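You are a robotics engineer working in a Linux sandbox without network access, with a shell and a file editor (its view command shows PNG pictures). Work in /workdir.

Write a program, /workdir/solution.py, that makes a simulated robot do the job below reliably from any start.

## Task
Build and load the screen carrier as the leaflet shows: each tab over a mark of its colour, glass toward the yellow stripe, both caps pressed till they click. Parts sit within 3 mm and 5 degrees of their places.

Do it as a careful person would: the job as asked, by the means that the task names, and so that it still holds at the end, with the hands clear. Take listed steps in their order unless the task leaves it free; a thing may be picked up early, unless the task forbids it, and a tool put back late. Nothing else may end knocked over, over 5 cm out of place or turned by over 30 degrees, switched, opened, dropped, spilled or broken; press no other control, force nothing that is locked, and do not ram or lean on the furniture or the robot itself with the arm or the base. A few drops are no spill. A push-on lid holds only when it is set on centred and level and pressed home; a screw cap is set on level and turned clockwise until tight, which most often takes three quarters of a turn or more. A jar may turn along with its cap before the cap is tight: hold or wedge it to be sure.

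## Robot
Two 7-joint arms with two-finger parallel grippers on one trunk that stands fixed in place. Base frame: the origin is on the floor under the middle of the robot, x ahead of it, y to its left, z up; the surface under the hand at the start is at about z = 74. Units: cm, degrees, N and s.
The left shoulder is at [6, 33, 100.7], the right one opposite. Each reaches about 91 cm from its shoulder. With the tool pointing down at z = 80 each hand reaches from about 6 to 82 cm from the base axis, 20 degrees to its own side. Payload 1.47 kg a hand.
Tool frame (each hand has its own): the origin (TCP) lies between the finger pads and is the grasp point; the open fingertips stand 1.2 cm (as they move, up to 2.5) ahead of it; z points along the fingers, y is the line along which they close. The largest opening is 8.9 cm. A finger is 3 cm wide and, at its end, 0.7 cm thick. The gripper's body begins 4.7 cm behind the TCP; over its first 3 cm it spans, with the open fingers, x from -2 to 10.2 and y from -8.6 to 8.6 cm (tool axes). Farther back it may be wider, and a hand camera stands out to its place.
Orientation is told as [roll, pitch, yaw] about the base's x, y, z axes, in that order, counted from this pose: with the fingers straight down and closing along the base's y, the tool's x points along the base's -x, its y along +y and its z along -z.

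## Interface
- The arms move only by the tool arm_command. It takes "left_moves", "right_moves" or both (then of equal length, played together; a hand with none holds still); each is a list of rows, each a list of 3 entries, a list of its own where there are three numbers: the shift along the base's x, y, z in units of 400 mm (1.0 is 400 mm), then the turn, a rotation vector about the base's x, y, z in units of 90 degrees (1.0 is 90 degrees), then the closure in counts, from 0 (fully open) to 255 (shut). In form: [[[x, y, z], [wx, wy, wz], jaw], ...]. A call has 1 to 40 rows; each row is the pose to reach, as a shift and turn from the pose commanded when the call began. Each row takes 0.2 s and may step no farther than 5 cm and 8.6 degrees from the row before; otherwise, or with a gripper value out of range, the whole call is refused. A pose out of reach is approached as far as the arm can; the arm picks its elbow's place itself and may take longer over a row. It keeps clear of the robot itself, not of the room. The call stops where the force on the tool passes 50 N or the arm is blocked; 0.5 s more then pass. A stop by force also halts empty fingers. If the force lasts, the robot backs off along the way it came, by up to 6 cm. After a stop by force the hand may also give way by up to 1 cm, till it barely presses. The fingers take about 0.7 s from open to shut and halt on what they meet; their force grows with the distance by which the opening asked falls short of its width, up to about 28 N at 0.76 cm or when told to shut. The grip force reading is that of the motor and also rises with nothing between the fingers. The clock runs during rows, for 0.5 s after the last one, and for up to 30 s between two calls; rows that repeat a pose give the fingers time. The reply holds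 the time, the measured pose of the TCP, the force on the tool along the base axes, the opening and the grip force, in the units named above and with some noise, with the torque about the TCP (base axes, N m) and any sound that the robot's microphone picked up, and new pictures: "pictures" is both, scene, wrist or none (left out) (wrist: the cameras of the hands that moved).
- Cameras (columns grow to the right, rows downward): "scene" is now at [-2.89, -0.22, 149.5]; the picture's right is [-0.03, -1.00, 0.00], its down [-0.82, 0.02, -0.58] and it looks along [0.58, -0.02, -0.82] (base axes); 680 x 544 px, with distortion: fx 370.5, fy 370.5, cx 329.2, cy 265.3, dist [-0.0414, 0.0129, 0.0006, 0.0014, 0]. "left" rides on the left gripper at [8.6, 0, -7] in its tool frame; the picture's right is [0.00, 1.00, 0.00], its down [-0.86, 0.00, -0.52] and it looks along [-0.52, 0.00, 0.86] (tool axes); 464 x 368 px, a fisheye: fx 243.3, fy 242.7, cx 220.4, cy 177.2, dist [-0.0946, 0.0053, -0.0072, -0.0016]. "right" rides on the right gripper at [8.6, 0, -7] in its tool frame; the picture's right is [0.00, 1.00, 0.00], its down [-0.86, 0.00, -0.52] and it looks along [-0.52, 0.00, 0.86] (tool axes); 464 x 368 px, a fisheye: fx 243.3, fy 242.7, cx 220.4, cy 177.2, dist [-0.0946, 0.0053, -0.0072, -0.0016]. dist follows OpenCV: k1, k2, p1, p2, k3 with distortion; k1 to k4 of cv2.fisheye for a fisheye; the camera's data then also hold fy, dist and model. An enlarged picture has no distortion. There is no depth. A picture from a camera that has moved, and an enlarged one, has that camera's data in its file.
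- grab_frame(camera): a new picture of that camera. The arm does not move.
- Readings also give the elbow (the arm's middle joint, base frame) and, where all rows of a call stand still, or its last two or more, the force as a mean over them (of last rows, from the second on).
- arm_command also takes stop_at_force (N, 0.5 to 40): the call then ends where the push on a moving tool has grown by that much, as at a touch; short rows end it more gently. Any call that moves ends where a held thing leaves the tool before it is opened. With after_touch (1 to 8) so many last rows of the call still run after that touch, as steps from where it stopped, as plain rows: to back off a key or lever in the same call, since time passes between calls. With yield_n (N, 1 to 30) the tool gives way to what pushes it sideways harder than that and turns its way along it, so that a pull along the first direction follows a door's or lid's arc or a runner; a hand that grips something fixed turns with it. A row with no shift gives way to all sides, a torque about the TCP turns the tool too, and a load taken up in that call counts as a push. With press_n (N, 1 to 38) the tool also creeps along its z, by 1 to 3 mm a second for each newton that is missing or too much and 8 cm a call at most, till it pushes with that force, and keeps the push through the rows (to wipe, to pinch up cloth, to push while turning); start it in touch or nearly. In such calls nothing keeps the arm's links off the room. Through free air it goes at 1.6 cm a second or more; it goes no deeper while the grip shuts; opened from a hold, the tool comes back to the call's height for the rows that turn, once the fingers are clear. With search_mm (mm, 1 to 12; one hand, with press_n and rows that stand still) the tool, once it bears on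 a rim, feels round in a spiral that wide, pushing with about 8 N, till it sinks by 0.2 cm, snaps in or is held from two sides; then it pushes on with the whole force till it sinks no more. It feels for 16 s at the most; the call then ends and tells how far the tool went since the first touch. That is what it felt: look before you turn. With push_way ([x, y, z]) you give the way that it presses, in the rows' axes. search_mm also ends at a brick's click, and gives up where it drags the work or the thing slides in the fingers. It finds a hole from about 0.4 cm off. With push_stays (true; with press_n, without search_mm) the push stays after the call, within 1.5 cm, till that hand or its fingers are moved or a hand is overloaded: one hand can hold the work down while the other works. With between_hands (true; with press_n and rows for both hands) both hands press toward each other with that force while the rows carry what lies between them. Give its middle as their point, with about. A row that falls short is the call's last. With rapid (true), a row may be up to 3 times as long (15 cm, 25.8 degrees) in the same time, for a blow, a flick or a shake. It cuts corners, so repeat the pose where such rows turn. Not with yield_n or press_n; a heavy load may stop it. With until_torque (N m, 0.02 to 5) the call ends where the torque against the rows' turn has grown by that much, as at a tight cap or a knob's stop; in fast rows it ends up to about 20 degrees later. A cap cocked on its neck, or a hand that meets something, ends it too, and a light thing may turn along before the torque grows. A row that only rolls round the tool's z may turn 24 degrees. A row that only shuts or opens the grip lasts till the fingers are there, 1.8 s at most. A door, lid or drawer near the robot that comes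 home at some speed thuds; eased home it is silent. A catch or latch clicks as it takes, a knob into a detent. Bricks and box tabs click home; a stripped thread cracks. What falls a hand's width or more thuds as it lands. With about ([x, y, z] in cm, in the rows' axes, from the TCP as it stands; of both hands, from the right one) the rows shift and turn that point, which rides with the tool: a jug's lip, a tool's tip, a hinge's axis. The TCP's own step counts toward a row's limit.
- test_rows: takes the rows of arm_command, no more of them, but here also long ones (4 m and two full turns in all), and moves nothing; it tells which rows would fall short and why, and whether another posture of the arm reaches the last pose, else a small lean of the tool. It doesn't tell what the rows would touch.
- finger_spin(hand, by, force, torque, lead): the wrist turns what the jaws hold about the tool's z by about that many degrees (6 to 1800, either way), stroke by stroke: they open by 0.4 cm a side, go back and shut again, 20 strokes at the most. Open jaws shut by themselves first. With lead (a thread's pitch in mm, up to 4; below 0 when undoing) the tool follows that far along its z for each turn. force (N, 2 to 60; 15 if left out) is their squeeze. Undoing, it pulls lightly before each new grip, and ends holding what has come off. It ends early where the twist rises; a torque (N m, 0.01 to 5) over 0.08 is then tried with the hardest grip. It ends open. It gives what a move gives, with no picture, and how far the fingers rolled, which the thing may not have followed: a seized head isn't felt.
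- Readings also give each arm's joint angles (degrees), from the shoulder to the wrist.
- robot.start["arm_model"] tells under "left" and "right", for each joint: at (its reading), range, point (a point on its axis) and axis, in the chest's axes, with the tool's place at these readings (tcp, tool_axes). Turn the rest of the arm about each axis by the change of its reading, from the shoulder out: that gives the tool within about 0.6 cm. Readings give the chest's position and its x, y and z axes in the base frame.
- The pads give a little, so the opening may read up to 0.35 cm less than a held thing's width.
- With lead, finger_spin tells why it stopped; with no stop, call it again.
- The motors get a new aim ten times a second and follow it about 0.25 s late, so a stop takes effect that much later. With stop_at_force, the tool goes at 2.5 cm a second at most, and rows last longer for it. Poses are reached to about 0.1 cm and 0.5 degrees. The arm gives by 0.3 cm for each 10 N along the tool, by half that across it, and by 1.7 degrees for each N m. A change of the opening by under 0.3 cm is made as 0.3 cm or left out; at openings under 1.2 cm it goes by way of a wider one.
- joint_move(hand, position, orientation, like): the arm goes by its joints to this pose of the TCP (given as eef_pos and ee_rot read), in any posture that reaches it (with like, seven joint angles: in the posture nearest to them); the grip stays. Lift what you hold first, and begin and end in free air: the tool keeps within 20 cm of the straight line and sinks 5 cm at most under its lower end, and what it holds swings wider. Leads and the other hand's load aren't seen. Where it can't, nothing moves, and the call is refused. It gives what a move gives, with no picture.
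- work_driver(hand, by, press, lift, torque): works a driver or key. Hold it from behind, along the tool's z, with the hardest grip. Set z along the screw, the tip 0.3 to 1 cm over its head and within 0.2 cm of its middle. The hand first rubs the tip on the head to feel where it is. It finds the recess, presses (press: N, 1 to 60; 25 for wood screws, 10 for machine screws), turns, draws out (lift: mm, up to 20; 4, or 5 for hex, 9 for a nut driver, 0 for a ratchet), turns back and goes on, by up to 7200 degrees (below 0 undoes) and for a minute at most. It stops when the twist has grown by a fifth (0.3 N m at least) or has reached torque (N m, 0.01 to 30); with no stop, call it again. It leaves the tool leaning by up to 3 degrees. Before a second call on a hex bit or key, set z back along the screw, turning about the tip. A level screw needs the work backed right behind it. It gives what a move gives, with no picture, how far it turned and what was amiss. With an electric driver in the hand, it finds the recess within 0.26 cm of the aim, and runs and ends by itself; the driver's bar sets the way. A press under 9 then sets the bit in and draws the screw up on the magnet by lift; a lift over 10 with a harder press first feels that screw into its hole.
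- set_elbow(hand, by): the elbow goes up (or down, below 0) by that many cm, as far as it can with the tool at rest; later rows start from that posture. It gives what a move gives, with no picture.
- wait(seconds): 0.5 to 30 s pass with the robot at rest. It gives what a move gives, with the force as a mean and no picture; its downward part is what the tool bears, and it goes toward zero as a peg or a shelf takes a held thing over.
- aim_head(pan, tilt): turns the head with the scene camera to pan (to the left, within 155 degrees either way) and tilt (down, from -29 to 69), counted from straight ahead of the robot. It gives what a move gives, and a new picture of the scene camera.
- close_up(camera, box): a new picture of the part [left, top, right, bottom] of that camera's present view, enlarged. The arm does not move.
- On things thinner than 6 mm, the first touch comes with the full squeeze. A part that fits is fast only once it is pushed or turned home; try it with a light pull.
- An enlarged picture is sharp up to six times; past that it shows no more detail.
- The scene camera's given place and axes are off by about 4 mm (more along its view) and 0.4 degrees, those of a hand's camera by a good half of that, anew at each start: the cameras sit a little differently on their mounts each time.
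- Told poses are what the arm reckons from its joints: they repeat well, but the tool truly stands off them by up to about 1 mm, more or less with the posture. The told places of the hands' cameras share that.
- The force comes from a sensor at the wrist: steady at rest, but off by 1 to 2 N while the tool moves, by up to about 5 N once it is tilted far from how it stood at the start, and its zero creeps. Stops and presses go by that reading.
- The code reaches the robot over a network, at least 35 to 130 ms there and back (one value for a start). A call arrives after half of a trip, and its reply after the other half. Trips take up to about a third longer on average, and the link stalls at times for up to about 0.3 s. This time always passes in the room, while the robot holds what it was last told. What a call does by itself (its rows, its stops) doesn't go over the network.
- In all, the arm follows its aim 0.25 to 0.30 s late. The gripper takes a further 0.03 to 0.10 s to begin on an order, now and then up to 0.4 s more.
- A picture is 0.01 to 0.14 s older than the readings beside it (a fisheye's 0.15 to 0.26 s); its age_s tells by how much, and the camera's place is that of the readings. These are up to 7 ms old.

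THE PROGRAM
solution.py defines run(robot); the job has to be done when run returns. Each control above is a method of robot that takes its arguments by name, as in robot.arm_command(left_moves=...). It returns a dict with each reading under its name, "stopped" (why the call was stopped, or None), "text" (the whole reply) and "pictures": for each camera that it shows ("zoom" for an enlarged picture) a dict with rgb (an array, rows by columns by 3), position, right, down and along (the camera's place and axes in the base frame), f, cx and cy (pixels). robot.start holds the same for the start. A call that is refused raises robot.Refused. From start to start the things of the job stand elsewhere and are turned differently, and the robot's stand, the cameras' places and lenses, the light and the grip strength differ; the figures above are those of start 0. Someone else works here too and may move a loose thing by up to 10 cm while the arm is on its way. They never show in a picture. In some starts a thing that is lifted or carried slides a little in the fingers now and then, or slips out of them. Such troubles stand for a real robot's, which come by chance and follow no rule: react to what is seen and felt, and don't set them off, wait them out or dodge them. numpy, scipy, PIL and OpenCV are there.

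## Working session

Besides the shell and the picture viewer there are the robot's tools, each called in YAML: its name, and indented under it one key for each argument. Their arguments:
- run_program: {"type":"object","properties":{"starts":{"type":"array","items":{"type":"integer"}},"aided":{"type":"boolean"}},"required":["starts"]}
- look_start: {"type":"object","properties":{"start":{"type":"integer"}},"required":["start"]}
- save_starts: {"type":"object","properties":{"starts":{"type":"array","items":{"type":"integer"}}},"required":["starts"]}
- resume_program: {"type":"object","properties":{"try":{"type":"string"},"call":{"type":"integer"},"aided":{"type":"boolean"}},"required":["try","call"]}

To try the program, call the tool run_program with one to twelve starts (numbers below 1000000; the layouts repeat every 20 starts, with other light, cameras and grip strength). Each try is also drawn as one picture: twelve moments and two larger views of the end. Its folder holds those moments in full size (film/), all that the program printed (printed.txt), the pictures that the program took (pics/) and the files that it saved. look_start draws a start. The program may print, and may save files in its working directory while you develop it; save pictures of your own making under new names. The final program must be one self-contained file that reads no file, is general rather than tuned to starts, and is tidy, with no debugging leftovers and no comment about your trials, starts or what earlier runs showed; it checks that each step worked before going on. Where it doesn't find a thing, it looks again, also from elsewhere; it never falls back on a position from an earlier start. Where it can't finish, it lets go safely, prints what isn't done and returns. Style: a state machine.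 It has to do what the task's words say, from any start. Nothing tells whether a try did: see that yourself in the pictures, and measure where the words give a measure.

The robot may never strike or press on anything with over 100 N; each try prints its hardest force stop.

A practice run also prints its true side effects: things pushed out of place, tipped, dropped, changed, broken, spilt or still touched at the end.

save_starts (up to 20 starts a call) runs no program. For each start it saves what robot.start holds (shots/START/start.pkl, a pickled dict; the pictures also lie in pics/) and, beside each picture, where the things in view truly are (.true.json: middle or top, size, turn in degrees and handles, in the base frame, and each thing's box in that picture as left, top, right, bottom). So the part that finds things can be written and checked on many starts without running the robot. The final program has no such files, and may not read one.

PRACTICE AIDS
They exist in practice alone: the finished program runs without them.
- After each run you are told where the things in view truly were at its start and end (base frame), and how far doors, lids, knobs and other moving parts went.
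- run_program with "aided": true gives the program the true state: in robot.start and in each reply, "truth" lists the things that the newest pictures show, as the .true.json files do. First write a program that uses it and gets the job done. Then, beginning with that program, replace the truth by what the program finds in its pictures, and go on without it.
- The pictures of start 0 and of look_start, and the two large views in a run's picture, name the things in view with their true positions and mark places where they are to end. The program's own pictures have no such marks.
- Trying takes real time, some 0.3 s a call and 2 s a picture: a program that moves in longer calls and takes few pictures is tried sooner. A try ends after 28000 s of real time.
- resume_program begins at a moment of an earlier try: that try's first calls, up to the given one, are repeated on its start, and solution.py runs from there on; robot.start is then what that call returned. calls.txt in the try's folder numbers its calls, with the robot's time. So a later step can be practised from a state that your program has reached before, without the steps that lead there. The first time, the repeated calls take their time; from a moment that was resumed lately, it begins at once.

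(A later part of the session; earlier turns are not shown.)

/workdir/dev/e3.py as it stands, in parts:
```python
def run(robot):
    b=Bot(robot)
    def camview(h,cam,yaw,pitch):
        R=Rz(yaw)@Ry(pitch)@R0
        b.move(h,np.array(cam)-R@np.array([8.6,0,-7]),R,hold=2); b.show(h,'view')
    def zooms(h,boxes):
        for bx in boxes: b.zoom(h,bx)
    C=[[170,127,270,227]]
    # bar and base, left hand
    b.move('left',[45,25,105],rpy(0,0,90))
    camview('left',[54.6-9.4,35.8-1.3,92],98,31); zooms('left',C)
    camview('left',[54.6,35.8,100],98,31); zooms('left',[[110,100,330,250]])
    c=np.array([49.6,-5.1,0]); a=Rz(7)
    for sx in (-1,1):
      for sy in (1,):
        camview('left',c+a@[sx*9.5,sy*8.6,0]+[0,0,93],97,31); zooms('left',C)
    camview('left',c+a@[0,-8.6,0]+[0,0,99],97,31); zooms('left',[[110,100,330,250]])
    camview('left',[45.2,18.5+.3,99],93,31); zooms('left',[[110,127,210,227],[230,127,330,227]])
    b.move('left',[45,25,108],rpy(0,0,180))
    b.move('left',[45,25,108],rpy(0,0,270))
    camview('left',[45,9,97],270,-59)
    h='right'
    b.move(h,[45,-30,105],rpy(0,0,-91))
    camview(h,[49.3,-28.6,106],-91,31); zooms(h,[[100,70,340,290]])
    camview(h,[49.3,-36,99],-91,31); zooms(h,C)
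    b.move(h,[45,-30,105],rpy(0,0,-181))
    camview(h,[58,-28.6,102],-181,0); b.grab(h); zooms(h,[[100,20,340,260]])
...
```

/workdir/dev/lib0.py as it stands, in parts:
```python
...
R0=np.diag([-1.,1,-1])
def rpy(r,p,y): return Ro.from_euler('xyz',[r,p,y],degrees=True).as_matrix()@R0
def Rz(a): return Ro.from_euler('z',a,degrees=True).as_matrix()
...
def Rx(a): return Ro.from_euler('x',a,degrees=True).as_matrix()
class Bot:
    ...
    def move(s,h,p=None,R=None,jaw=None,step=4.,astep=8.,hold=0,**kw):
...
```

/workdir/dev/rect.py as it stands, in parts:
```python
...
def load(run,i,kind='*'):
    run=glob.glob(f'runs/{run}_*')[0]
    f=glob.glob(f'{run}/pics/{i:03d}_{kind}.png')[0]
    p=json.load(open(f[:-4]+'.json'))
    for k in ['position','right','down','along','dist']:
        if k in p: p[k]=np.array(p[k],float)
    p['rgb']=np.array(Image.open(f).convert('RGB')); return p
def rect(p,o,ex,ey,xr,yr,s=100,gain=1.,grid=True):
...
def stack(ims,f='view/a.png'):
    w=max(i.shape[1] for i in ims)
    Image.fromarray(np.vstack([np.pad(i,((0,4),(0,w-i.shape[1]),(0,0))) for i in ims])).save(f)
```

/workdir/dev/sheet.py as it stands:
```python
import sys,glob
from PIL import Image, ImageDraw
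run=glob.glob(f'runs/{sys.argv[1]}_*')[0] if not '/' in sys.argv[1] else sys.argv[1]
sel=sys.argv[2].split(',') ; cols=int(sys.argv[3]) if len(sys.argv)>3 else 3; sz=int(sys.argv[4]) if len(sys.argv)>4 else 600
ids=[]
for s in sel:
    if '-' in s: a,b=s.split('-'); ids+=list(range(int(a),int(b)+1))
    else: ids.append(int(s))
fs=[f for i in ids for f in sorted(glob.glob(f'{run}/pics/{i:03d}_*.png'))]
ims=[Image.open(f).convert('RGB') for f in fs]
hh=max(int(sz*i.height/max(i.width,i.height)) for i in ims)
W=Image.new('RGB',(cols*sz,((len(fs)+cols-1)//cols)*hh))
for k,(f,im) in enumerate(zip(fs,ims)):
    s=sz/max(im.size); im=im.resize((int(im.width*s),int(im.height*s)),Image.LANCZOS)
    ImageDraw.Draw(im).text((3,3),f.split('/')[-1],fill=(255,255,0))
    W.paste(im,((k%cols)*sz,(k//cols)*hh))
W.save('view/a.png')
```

run_program:
  starts: [0]
  aided: true

```text
start 0: the program ran to its end; ended at 67 s after 71 calls; force stops 0; side effects: none; picture: runs/006_start0/film.png
truly, at the start (base frame, cm): carrier base middle [49.6, -5.1, 74.8], turned -83.0 degrees; ribbed side panel middle [45.8, 22.2, 77.8], turned -87.0 degrees; notched cross rail middle [46.2, 15.0, 77.3], turned 3.0 degrees; ribbed side panel middle [46.0, 18.5, 77.8], turned -87.0 degrees; notched cross rail middle [46.4, 11.2, 77.3], turned 3.0 degrees; keeper bar middle [54.6, 35.8, 74.5], turned 98.0 degrees; green-tabbed screen middle [52.2, -28.6, 78.9], turned -91.0 degrees; green-tabbed screen middle [43.5, -28.5, 78.9], turned -91.0 degrees; green-tabbed screen middle [58.0, -28.7, 78.9], turned 89.0 degrees; purple-tabbed screen middle [40.6, -28.5, 79.0], turned -91.0 degrees; purple-tabbed screen middle [49.3, -28.6, 79.0], turned 89.0 degrees; red-tabbed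 screen middle [46.4, -28.5, 79.1], turned -91.0 degrees; red-tabbed screen middle [55.1, -28.6, 79.1], turned -91.0 degrees; locking cap middle [59.6, -42.6, 74.8], turned -136.0 degrees; locking cap middle [66.4, -28.7, 74.8], turned 134.0 degrees; slotted screen holder middle [49.3, -28.6, 75.1], turned -91.0 degrees
truly, at the end (base frame, cm): carrier base middle [49.6, -5.1, 74.8], turned -83.0 degrees; ribbed side panel middle [45.8, 22.2, 77.8], turned -87.0 degrees; notched cross rail middle [46.2, 15.0, 77.3], turned 3.0 degrees; ribbed side panel middle [46.0, 18.5, 77.8], turned -87.0 degrees; notched cross rail middle [46.4, 11.2, 77.3], turned 3.0 degrees; keeper bar middle [59.5, 42.3, 74.5], turned 98.0 degrees; green-tabbed screen middle [52.2, -28.6, 78.9], turned -91.0 degrees; green-tabbed screen middle [43.5, -28.5, 78.9], turned -91.0 degrees; green-tabbed screen middle [58.0, -28.7, 78.9], turned 89.0 degrees; purple-tabbed screen middle [40.6, -28.5, 79.0], turned -91.0 degrees; purple-tabbed screen middle [49.3, -28.6, 79.0], turned 89.0 degrees; red-tabbed screen middle [46.4, -28.5, 79.1], turned -91.0 degrees; red-tabbed screen middle [55.1, -28.6, 79.1], turned -91.0 degrees; locking cap middle [59.6, -42.6, 74.8], turned -136.0 degrees; locking cap middle [66.4, -28.7, 74.8], turned 134.0 degrees; slotted screen holder middle [49.3, -28.6, 75.1], turned -91.0 degrees
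2, 175.3] stop=None
left           t=51.9 right p=[42.09, -30.21, 97.48] r=[-0.6, 1.1, -61.4] F=[0.1, -0.1, 0.2] M=[0.01, 0.02, -0.01] o=1.69 g=0.0 j=[-128.0, -115.7, 33.0, 125.2, 79.2, 151.2, 175.6] stop=None
above          t=52.7 right p=[42.09, -30.21, 97.49] r=[-0.6, 1.1, -61.4] F=[0.0, -0.1, 0.2] M=[0.01, -0.01, -0.01] o=1.69 g=0.1 j=[-128.0, -115.7, 33.0, 125.3, 79.2, 151.2, 175.6] stop=None
down           t=53.5 right p=[42.21, -30.35, 97.47] r=[-0.8, 1.8, -61.4] F=[0.1, 0.2, 0.0] M=[-0.02, 0.01, 0.0] o=1.69 g=0.0 j=[-128.3, -115.2, 33.5, 124.6, 79.2, 151.3, 175.3] stop=None
grip           t=54.9 right p=[42.21, -30.34, 97.47] r=[-0.8, 1.8, -61.4] F=[0.3, 0.3, 0.1] M=[-0.05, 0.03, 0.0] o=0.0 g=22.5 j=[-128.3, -115.2, 33.5, 124.6, 79.2, 151.3, 175.3] stop=None
up             t=55.8 right p=[42.42, -30.36, 97.45] r=[-0.8, 1.7, -61.3] F=[-0.3, -0.2, 0.1] M=[0.03, -0.06, -0.02] o=0.0 g=22.9 j=[-129.4, -115.7, 32.7, 124.2, 80.0, 152.2, 175.4] stop=None
show           t=56.6 right p=[42.42, -30.35, 97.59] r=[-0.8, 1.8, -61.4] F=[-0.5, 0.1, 0.1] M=[0.0, -0.08, -0.01] o=0.0 g=22.9 j=[-129.5, -115.4, 32.7, 124.1, 79.8, 152.2, 175.3] stop=None
down           t=58.3 right p=[42.42, -30.46, 97.56] r=[-0.8, 1.8, -61.4] F=[-0.7, -0.4, -0.2] M=[0.07, -0.11, -0.01] o=0.0 g=22.1 j=[-129.5, -115.4, 32.7, 124.1, 79.8, 152.1, 175.2] stop=None
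left           t=60.2 right p=[42.66, -30.56, 97.5] r=[-0.8, 1.8, -61.4] F=[-0.4, -0.1, -0.1] M=[0.01, -0.07, -0.02] o=1.69 g=0.0 j=[-130.5, -115.9, 32.2, 123.9, 80.6, 152.7, 175.3] stop=None
down           t=62.4 right p=[43.02, -31.0, 97.31] r=[-1.2, 2.0, -61.4] F=[-0.2, -0.1, 0.0] M=[0.02, -0.04, -0.02] o=4.39 g=0.0 j=[-130.9, -115.6, 33.0, 123.2, 81.1, 152.3, 175.3] stop=None
grip           t=64.0 right p=[43.02, -31.07, 97.28] r=[-1.2, 2.0, -61.3] F=[-0.5, 0.0, -0.3] M=[0.0, -0.08, -0.01] o=0.0 g=20.5 j=[-130.9, -115.6, 33.1, 123.3, 81.0, 152.2, 175.1] stop=None
up             t=65.0 right p=[44.12, -31.99, 97.34] r=[-1.2, 2.0, -61.3] F=[-0.4, 0.0, 0.1] M=[0.01, -0.08, -0.01] o=0.0 g=20.3 j=[-134.4, -115.8, 32.0, 121.5, 83.9, 153.4, 175.4] stop=None
show           t=65.9 right p=[44.01, -31.88, 97.32] r=[-1.2, 1.9, -61.3] F=[-0.2, -0.3, 0.0] M=[0.05, -0.04, -0.01] o=0.0 g=20.5 j=[-134.2, -115.9, 31.9, 121.7, 83.7, 153.4, 175.4] stop=None
show           t=66.8 right p=[44.02, -31.6, 97.47] r=[-1.2, 3.0, -61.3] F=[-0.1, 0.2, 0.4] M=[-0.02, -0.02, -0.01] o=0.0 g=20.1 j=[-135.2, -115.6, 31.4, 121.0, 83.9, 154.9, 175.2] stop=None
```

```bash
cd /workdir; ls runs/006_start0/pics | grep png | tr '\n' ' '; head -12 runs/006_start0/printed.txt; python dev/sheet.py 006 1-22 4 480
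```

```text
000_left.png 000_right.png 000_scene.png 004_zoom.png 006_zoom.png 008_zoom.png 011_zoom.png 013_zoom.png 016_zoom.png 017_zoom.png 025_zoom.png 027_zoom.png 030_right.png 031_zoom.png 037_right.png 040_zoom.png 042_zoom.png 043_zoom.png 052_right.png 055_zoom.png 064_right.png 068_zoom.png 078_right.png 080_zoom.png 082_zoom.png view           t=5.5 left p=[44.61, 38.33, 81.58] r=[-0.1, 31.1, 97.9] F=[-0.3, -0.2, 0.4] M=[0.06, 0.0, 0.04] o=8.89 g=0.2 j=[4.7, 7.6, -26.5, 138.2, 44.0, 52.7, -136.8] stop=None
view           t=7.3 left p=[54.2, 39.42, 89.66] r=[0.0, 31.0, 97.8] F=[-0.3, -0.1, 0.2] M=[0.03, -0.01, 0.03] o=8.89 g=0.0 j=[3.6, 13.9, -25.5, 115.4, 39.8, 66.5, -125.0] stop=None
view           t=10.4 left p=[38.58, 6.11, 82.51] r=[0.1, 31.0, 97.0] F=[-0.3, 0.1, 0.4] M=[0.02, 0.0, 0.02] o=8.89 g=0.0 j=[32.4, -0.2, 3.1, 148.5, 67.8, 24.3, -109.0] stop=None
view           t=12.5 left p=[57.58, 8.3, 82.59] r=[0.1, 31.0, 97.0] F=[-0.1, -0.2, 0.0] M=[0.02, 0.01, 0.02] o=8.89 g=0.1 j=[25.1, 24.5, -7.2, 114.0, 52.6, 39.8, -105.2] stop=None
view           t=14.8 left p=[50.12, -9.87, 88.62] r=[0.1, 31.0, 97.0] F=[0.0, 0.2, 0.4] M=[0.0, 0.03, 0.0] o=8.89 g=0.1 j=[41.7, 21.0, -1.7, 111.2, 43.5, 31.6, -77.2] stop=None
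view           t=17.7 left p=[45.02, 22.57, 88.53] r=[0.0, 31.1, 93.3] F=[-0.2, -0.4, 0.3] M=[0.08, -0.01, 0.03] o=8.89 g=0.1 j=[17.5, -6.4, -15.8, 142.0, 40.3, 48.9, -113.3] stop=None
view           t=26.5 left p=[45.04, -1.35, 100.7] r=[1.2, -58.8, -90.8] F=[-0.5, 0.3, 0.8] M=[0.09, 0.0, 0.09] o=8.89 g=0.0 j=[9.2, -4.3, 15.4, 130.6, 76.5, 53.8, 64.7] stop=None
view           t=29.9 right p=[46.54, -32.65, 103.83] r=[0.0, 0.1, -60.1] F=[-0.1, -0.1, 0.2] M=[0.01, -0.02, -0.01] o=8.89 g=0.0 j=[-140.8, -105.6, 26.8, 110.1, 84.2, 154.3, 175.2] stop=None
view           t=30.8 right p=[46.54, -32.63, 103.74] r=[0.0, 0.1, -60.1] F=[0.1, 0.0, 0.2] M=[0.0, 0.01, -0.02] o=8.89 g=0.0 j=[-141.9, -106.3, 25.7, 110.2, 85.1, 155.4, 175.0] stop=None
view           t=32.5 right p=[46.54, -32.64, 103.73] r=[0.0, 0.1, -60.1] F=[0.3, -0.1, 0.2] M=[0.01, 0.04, 0.0] o=8.89 g=0.2 j=[-141.9, -106.2, 25.7, 110.2, 85.0, 155.4, 175.0] stop=None
above          t=34.9 right p=[46.54, -32.65, 103.73] r=[0.0, 0.1, -60.4] F=[-0.1, 0.2, -0.2] M=[-0.04, -0.02, -0.01] o=1.77 g=0.1 j=[-141.8, -106.2, 25.8, 110.2, 85.0, 155.3, 175.3] stop=None
down           t=35.7 right p=[46.54, -32.65, 103.73] r=[0.0, 0.1, -60.4] F=[0.1, 0.2, 0.0] M=[-0.03, 0.02, 0.0] o=1.77 g=0.1 j=[-141.8, -106.2, 25.8, 110.2, 85.0, 155.3, 175.3] stop=None
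```

View /workdir/view/a.png

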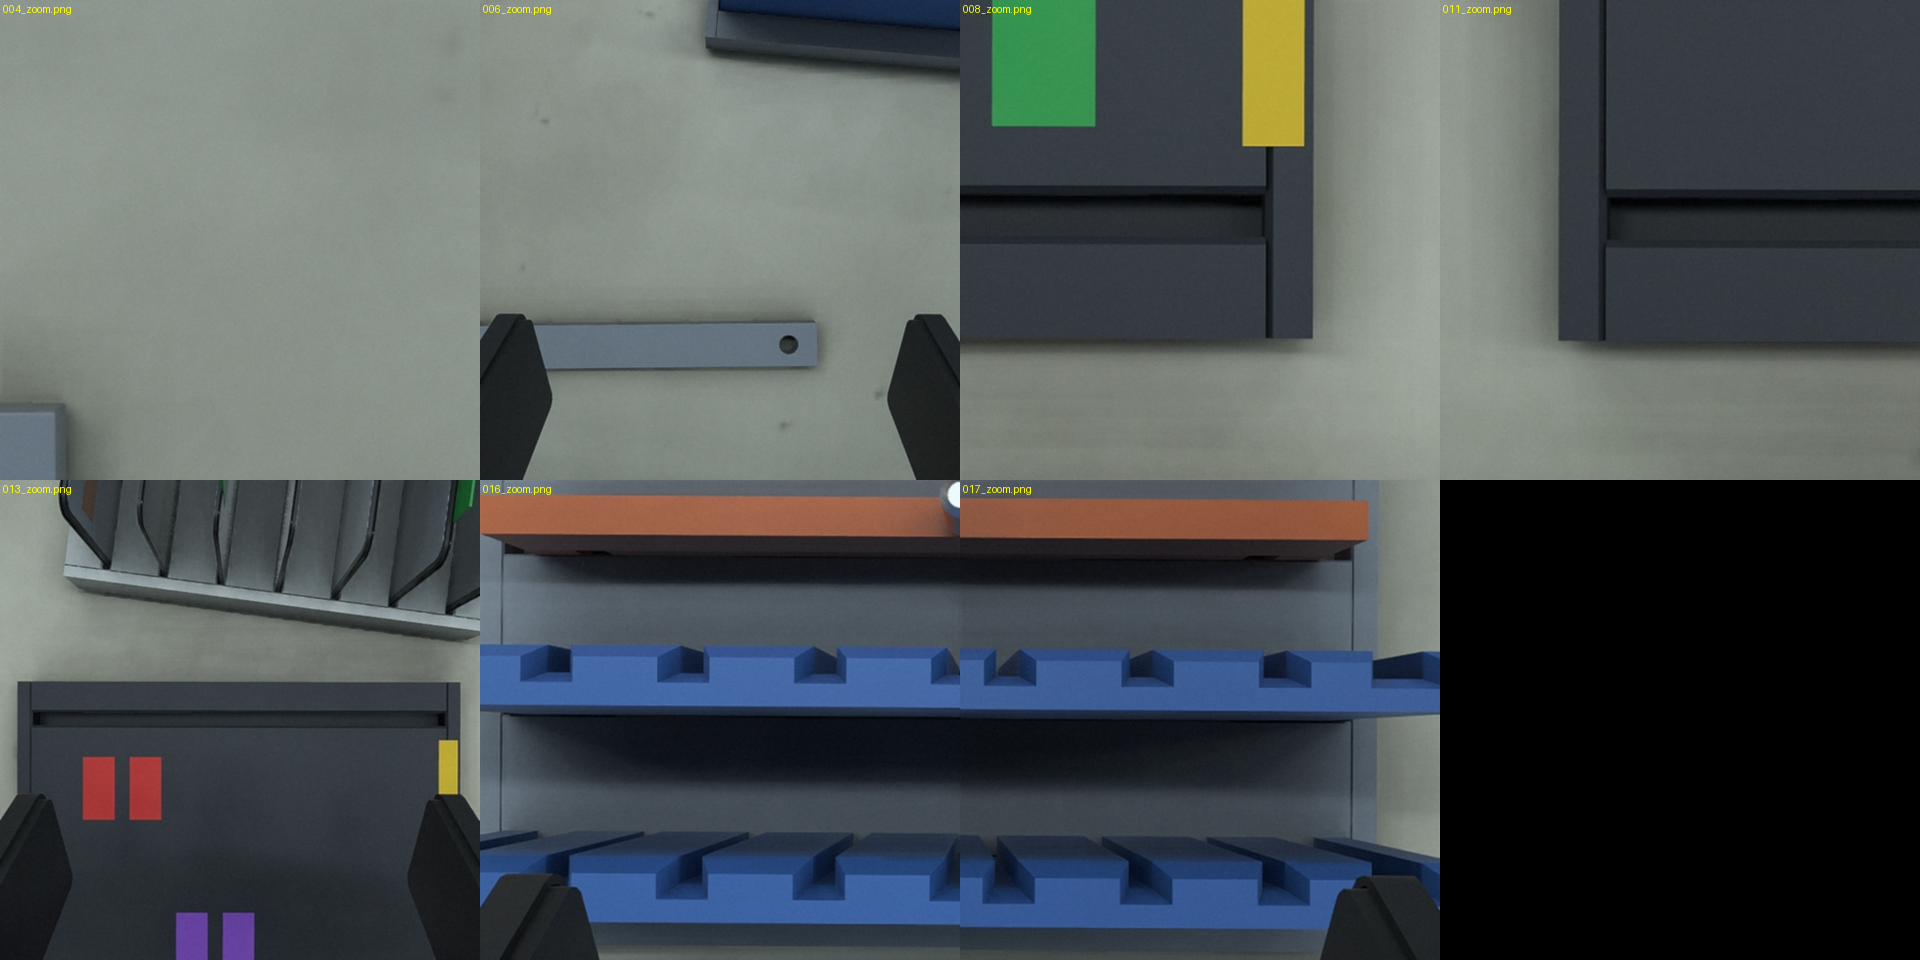

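```bash
cd /workdir; python -c "
import sys; sys.path.insert(0,'dev')
from rect import *
a=Rz(7); c=[49.6,-5.1,75.6]
i1=rect(load('006',8),c,a[:,0],a[:,1],(-12,-6),(5.6,11),120,2)
i2=rect(load('006',11),c,a[:,0],a[:,1],(6,12),(5.6,11),120,2)
i3=rect(load('004',14),c,a[:,0],a[:,1],(-12,12),(-11,11),40,1.6)
a=Rz(8)
i4=rect(load('006',6),[59.5,42.3,75],a[:,0],a[:,1],(-12,-6),(-3,3),80,1)
stack([np.hstack([i1,i2]),np.hstack([i3,np.pad(i4,((0,400),(0,0),(0,0)))])],'view/b.png')
"
python - <<'E'
s=open('/workdir/dev/e3.py').read()
i=s.index("    # bar and base"); j=s.index("    b.move('left',[45,25,108],rpy(0,0,180))")
s=s[:i]+"    b.move('left',[45,25,105],rpy(0,0,90))\n"+s[j:]
s=s.replace('-181','179').replace('-180','180').replace('-91','89')
s=s.replace("rpy(70,0,0)@R0.T@rpy(0,0,89)","Rx(70)@rpy(0,0,89)")
open('/workdir/dev/e4.py','w').write(s)
E
cat dev/lib0.py dev/e4.py > solution.py
```

```text
(no output)
```

View /workdir/view/b.png

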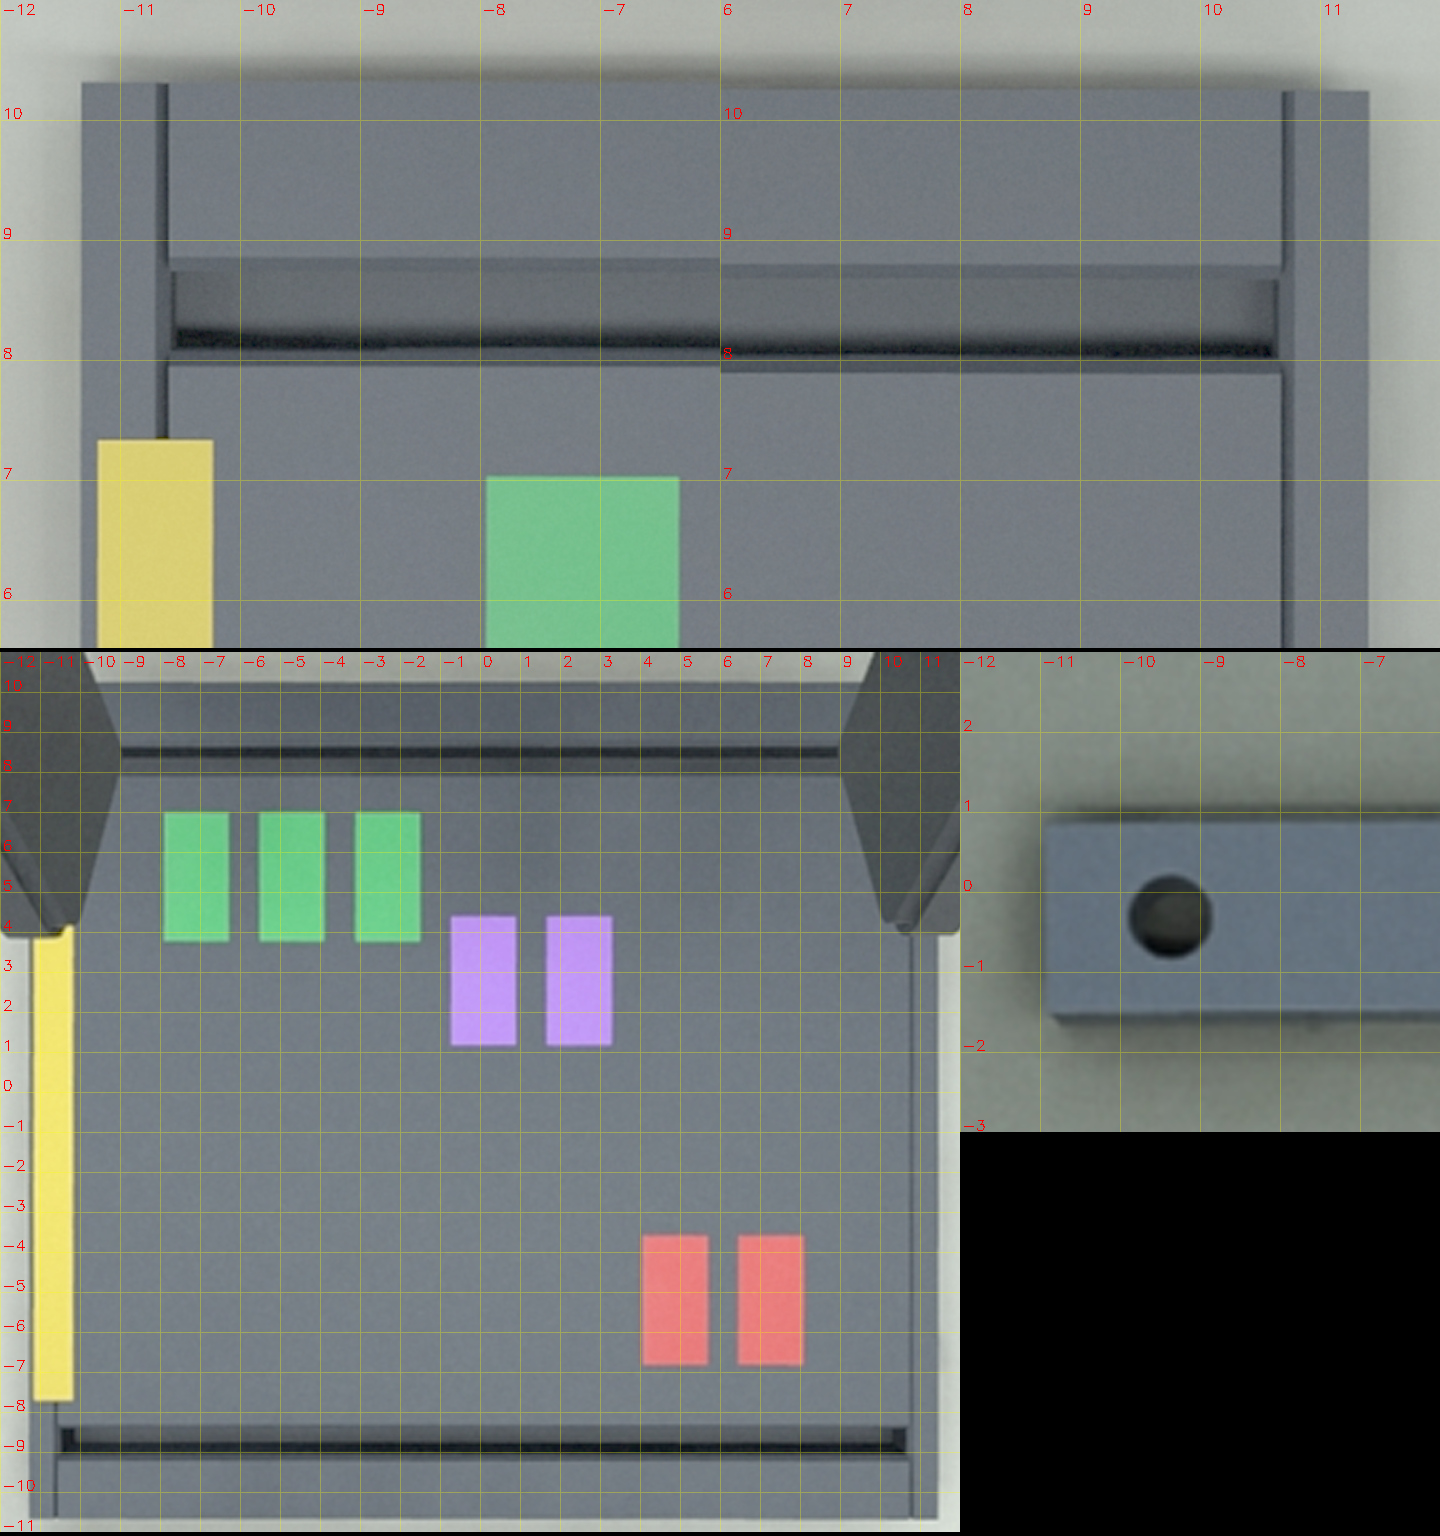

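run_program:
  starts: [0]
  aided: true

```text
start 0: the program ran to its end; ended at 115 s after 58 calls; force stops 0; side effects: carrier cap is still touched; picture: runs/007_start0/film.png
truly, at the start (base frame, cm): carrier base middle [49.6, -5.1, 74.8], turned -83.0 degrees; ribbed side panel middle [45.8, 22.2, 77.8], turned -87.0 degrees; notched cross rail middle [46.2, 15.0, 77.3], turned 3.0 degrees; ribbed side panel middle [46.0, 18.5, 77.8], turned -87.0 degrees; notched cross rail middle [46.4, 11.2, 77.3], turned 3.0 degrees; keeper bar middle [54.6, 35.8, 74.5], turned 98.0 degrees; green-tabbed screen middle [52.2, -28.6, 78.9], turned -91.0 degrees; green-tabbed screen middle [43.5, -28.5, 78.9], turned -91.0 degrees; green-tabbed screen middle [58.0, -28.7, 78.9], turned 89.0 degrees; purple-tabbed screen middle [40.6, -28.5, 79.0], turned -91.0 degrees; purple-tabbed screen middle [49.3, -28.6, 79.0], turned 89.0 degrees; red-tabbed screen middle [46.4, -28.5, 79.1], turned -91.0 degrees; red-tabbed screen middle [55.1, -28.6, 79.1], turned -91.0 degrees; locking cap middle [59.6, -42.6, 74.8], turned -136.0 degrees; locking cap middle [66.4, -28.7, 74.8], turned 134.0 degrees; slotted screen holder middle [49.3, -28.6, 75.1], turned -91.0 degrees
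truly, at the end (base frame, cm): carrier base middle [49.6, -5.1, 74.8], turned -83.0 degrees; ribbed side panel middle [45.8, 22.2, 77.8], turned -87.0 degrees; notched cross rail middle [46.2, 15.0, 77.3], turned 3.0 degrees; ribbed side panel middle [46.0, 18.5, 77.8], turned -87.0 degrees; notched cross rail middle [46.4, 11.2, 77.3], turned 3.0 degrees; keeper bar middle [54.6, 35.8, 74.5], turned 98.0 degrees; green-tabbed screen middle [52.2, -28.6, 78.9], turned -91.0 degrees; green-tabbed screen middle [43.5, -28.5, 78.9], turned -91.0 degrees; green-tabbed screen middle [58.0, -28.6, 78.9], turned 89.0 degrees; purple-tabbed screen middle [40.6, -28.5, 79.0], turned -91.0 degrees; purple-tabbed screen middle [49.3, -28.6, 79.0], turned 89.0 degrees; red-tabbed screen middle [46.4, -28.5, 79.1], turned -91.0 degrees; red-tabbed screen middle [55.1, -28.6, 79.1], turned -91.0 degrees; locking cap middle [45.1, -6.3, 97.4], turned -162.0 degrees; locking cap middle [66.4, -28.7, 74.8], turned 134.0 degrees; slotted screen holder middle [49.3, -28.6, 75.1], turned -91.0 degrees
lies on the row's line, as far along as the tool got
left           t=72.3 right p=[46.33, -28.54, 91.96] r=[0.0, -0.2, 89.2] F=[-0.6, -0.1, -0.1] M=[0.01, -0.09, -0.02] o=1.69 g=0.1 j=[-40.2, -12.5, 44.8, 134.5, 11.0, 54.9, 88.4] stop=None
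above          t=73.5 right p=[58.08, -28.76, 92.04] r=[0.1, -0.1, 88.8] F=[-0.4, 0.2, 0.1] M=[-0.01, -0.09, -0.01] o=1.69 g=0.0 j=[-36.6, 17.3, 45.3, 108.8, -13.9, 59.7, 105.7] stop=None
down           t=75.9 right p=[57.97, -28.69, 82.27] r=[0.0, -0.2, 88.8] F=[-0.5, 0.2, 0.1] M=[-0.03, -0.08, -0.01] o=1.69 g=0.1 j=[-33.1, 26.6, 40.6, 114.6, -23.3, 47.0, 112.0] stop=None
grip           t=77.3 right p=[57.99, -28.69, 82.28] r=[-0.1, -0.2, 88.9] F=[0.2, 0.3, 0.0] M=[-0.06, -0.12, 0.03] o=0.29 g=24.4 j=[-33.1, 26.6, 40.6, 114.7, -23.3, 46.9, 111.9] stop=None
up             t=79.8 right p=[57.96, -28.65, 95.03] r=[0.0, -0.2, 88.8] F=[-0.6, 0.0, -0.7] M=[0.01, -0.09, -0.02] o=0.29 g=25.0 j=[-37.9, 14.9, 46.8, 106.4, -11.9, 63.7, 104.5] stop=None
show           t=83.4 right p=[45.01, -13.01, 101.02] r=[-0.2, 0.2, -179.9] F=[-0.3, -0.2, -0.7] M=[0.03, -0.04, -0.01] o=0.29 g=24.6 j=[-32.6, -13.9, 54.6, 117.9, 12.1, 70.4, 17.0] stop=None
down           t=92.6 right p=[58.02, -28.65, 82.38] r=[-0.2, -0.1, 89.1] F=[0.1, -0.1, -0.4] M=[0.01, -0.02, -0.01] o=0.29 g=25.2 j=[-34.5, 27.0, 42.3, 114.7, -24.6, 47.1, 112.7] stop=None
left           t=95.0 right p=[58.02, -28.69, 92.02] r=[-0.3, 0.0, 89.1] F=[-0.4, 0.1, -0.5] M=[0.01, -0.07, -0.02] o=1.69 g=0.1 j=[-37.7, 17.1, 46.4, 109.4, -14.4, 59.1, 105.8] stop=None
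down           t=103.1 right p=[59.62, -42.66, 76.65] r=[0.3, -0.1, 89.2] F=[-0.5, 0.1, -0.2] M=[-0.02, -0.1, -0.01] o=4.39 g=0.0 j=[-41.3, 36.4, 33.9, 109.2, -28.7, 43.4, 99.7] stop=None
grip           t=104.8 right p=[59.59, -42.67, 76.64] r=[0.3, -0.1, 89.1] F=[-0.4, 0.0, 0.1] M=[0.0, -0.08, -0.01] o=2.16 g=28.1 j=[-41.4, 36.4, 33.9, 109.2, -28.7, 43.4, 99.7] stop=None
up             t=108.2 right p=[59.56, -42.59, 96.98] r=[0.3, -0.1, 89.2] F=[-0.3, 0.2, -0.6] M=[-0.02, -0.06, -0.01] o=2.16 g=27.8 j=[-48.3, 19.1, 44.2, 98.0, -14.1, 69.0, 90.3] stop=None
show           t=111.5 right p=[45.01, -7.97, 99.03] r=[0.0, 0.1, 88.7] F=[-0.5, 0.2, -0.4] M=[-0.03, -0.08, -0.01] o=2.16 g=27.3 j=[-35.8, -5.1, 66.6, 115.2, 4.9, 66.9, 120.2] stop=None
show           t=114.5 right p=[45.06, -7.97, 97.94] r=[2.4, -69.9, 87.2] F=[2.9, -1.1, -1.7] M=[0.3, 0.13, 0.41] o=2.16 g=27.8 j=[-26.6, -2.8, 32.4, 137.7, 80.6, 72.8, 48.1] stop=None
```

```bash
cd /workdir; ls runs/007_start0/pics | grep png | tr '\n' ' '; head -20 runs/007_start0/printed.txt; python dev/sheet.py 007 1-80 4 490
```

```text
000_left.png 000_right.png 000_scene.png 009_zoom.png 012_zoom.png 016_right.png 017_zoom.png 023_right.png 027_zoom.png 028_zoom.png 029_zoom.png 039_right.png 043_zoom.png 053_right.png 057_zoom.png 068_right.png 071_zoom.png 073_zoom.png view           t=11.7 left p=[45.01, -1.39, 100.76] r=[-0.1, -58.9, -89.7] F=[-0.3, 0.1, 0.5] M=[0.05, 0.02, 0.06] o=8.89 g=0.1 j=[7.4, -4.2, 17.0, 130.4, 76.4, 54.3, 65.3] stop=None
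view           t=16.7 right p=[49.34, -24.84, 95.54] r=[-0.2, 30.9, 88.8] F=[-1.7, 0.2, 0.7] M=[0.03, -0.21, 0.13] o=8.89 g=0.1 j=[-83.4, -16.4, 102.2, 116.7, -13.8, 70.8, 114.9] stop=None
view           t=18.4 right p=[49.37, -32.24, 88.59] r=[-0.2, 30.9, 88.7] F=[-1.6, 0.5, 0.6] M=[-0.02, -0.22, 0.13] o=8.89 g=0.1 j=[-92.8, -19.1, 103.9, 128.3, -14.4, 54.4, 111.2] stop=None
view           t=23.1 right p=[49.39, -28.38, 95.02] r=[-0.3, -0.1, 178.6] F=[0.1, -0.3, 0.4] M=[0.05, 0.0, -0.01] o=8.89 g=0.1 j=[-26.6, -6.0, 31.7, 125.5, 4.0, 59.8, 4.3] stop=None
above          t=27.7 right p=[40.58, -28.56, 91.98] r=[0.3, 0.3, 89.1] F=[0.0, -0.5, 0.2] M=[0.08, 0.0, -0.01] o=1.77 g=0.1 j=[-34.6, -26.0, 39.7, 144.4, 19.0, 58.0, 82.6] stop=None
down           t=30.1 right p=[40.63, -28.41, 82.34] r=[0.0, -0.3, 89.1] F=[0.2, 0.2, 0.3] M=[-0.03, 0.03, -0.01] o=1.77 g=0.0 j=[-37.9, -11.3, 46.9, 152.2, 14.4, 36.4, 87.7] stop=None
grip           t=31.7 right p=[40.62, -28.5, 82.32] r=[0.0, -0.3, 89.1] F=[-0.1, 0.2, 0.4] M=[-0.02, 0.03, 0.01] o=0.29 g=24.8 j=[-38.0, -11.3, 46.8, 152.2, 14.4, 36.4, 87.6] stop=None
up             t=34.2 right p=[40.6, -28.46, 95.07] r=[0.0, -0.3, 89.1] F=[-0.2, 0.2, 0.5] M=[-0.01, -0.04, -0.02] o=0.29 g=24.6 j=[-34.6, -28.8, 37.7, 141.2, 19.5, 63.7, 81.5] stop=None
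show           t=37.8 right p=[45.0, -12.98, 100.93] r=[-0.2, 0.0, -180.0] F=[-0.2, 0.4, 0.0] M=[-0.06, -0.04, -0.02] o=0.29 g=24.7 j=[-15.6, -9.8, 40.0, 118.0, 6.9, 69.7, 21.5] stop=None
down           t=47.1 right p=[40.65, -28.56, 82.34] r=[-0.2, -0.2, 89.1] F=[-0.4, -0.9, 1.7] M=[0.13, 0.0, 0.02] o=0.29 g=25.2 j=[-38.4, -11.5, 47.2, 152.3, 14.6, 36.2, 87.3] stop=None
left           t=49.4 right p=[40.59, -28.55, 91.94] r=[-0.3, -0.2, 89.1] F=[-0.5, -0.2, -0.3] M=[0.03, -0.07, 0.0] o=1.69 g=0.0 j=[-35.2, -26.7, 40.0, 144.9, 20.3, 57.5, 81.5] stop=None
above          t=50.5 right p=[46.46, -28.51, 92.02] r=[0.3, 0.3, 88.7] F=[-0.1, -0.5, 0.2] M=[0.07, -0.03, 0.0] o=1.69 g=0.1 j=[-41.4, -12.2, 46.1, 133.9, 10.3, 55.4, 89.5] stop=None
down           t=53.0 right p=[46.31, -28.53, 82.34] r=[0.0, -0.2, 89.1] F=[-0.2, 0.2, -0.3] M=[-0.03, -0.04, -0.01] o=1.69 g=0.1 j=[-42.0, 2.9, 48.1, 141.3, -3.3, 36.8, 99.6] stop=None
grip           t=54.4 right p=[46.33, -28.53, 82.34] r=[-0.1, -0.2, 89.2] F=[0.8, 0.2, 0.0] M=[-0.04, -0.11, 0.04] o=0.29 g=25.2 j=[-42.0, 2.8, 48.1, 141.3, -3.3, 36.6, 99.5] stop=None
up             t=56.9 right p=[46.39, -28.56, 95.05] r=[-0.1, -0.2, 89.1] F=[-0.5, 0.2, -0.4] M=[-0.04, -0.08, 0.0] o=0.29 g=24.9 j=[-41.3, -15.7, 44.5, 131.3, 12.8, 60.6, 86.7] stop=None
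show           t=60.5 right p=[45.03, -13.09, 100.91] r=[-0.1, 0.1, 179.8] F=[-0.3, -0.5, -0.5] M=[0.07, -0.06, -0.01] o=0.29 g=25.5 j=[-20.1, -10.6, 43.9, 118.0, 7.8, 69.7, 20.9] stop=None
down           t=70.0 right p=[46.42, -28.52, 82.34] r=[0.1, -0.2, 89.2] F=[-0.4, -0.2, 1.0] M=[0.11, -0.07, 0.01] o=0.29 g=24.9 j=[-42.1, 3.2, 48.2, 141.0, -3.6, 37.0, 99.7] stop=stopped in row 13 (right hand): the force on the tool changed by as much as was asked; the commanded pose now lies on the row's line, as far along as the tool got
left           t=72.3 right p=[46.33, -28.54, 91.96] r=[0.0, -0.2, 89.2] F=[-0.6, -0.1, -0.1] M=[0.01, -0.09, -0.02] o=1.69 g=0.1 j=[-40.2, -12.5, 44.8, 134.5, 11.0, 54.9, 88.4] stop=None
above          t=73.5 right p=[58.08, -28.76, 92.04] r=[0.1, -0.1, 88.8] F=[-0.4, 0.2, 0.1] M=[-0.01, -0.09, -0.01] o=1.69 g=0.0 j=[-36.6, 17.3, 45.3, 108.8, -13.9, 59.7, 105.7] stop=None
down           t=75.9 right p=[57.97, -28.69, 82.27] r=[0.0, -0.2, 88.8] F=[-0.5, 0.2, 0.1] M=[-0.03, -0.08, -0.01] o=1.69 g=0.1 j=[-33.1, 26.6, 40.6, 114.6, -23.3, 47.0, 112.0] stop=None
```

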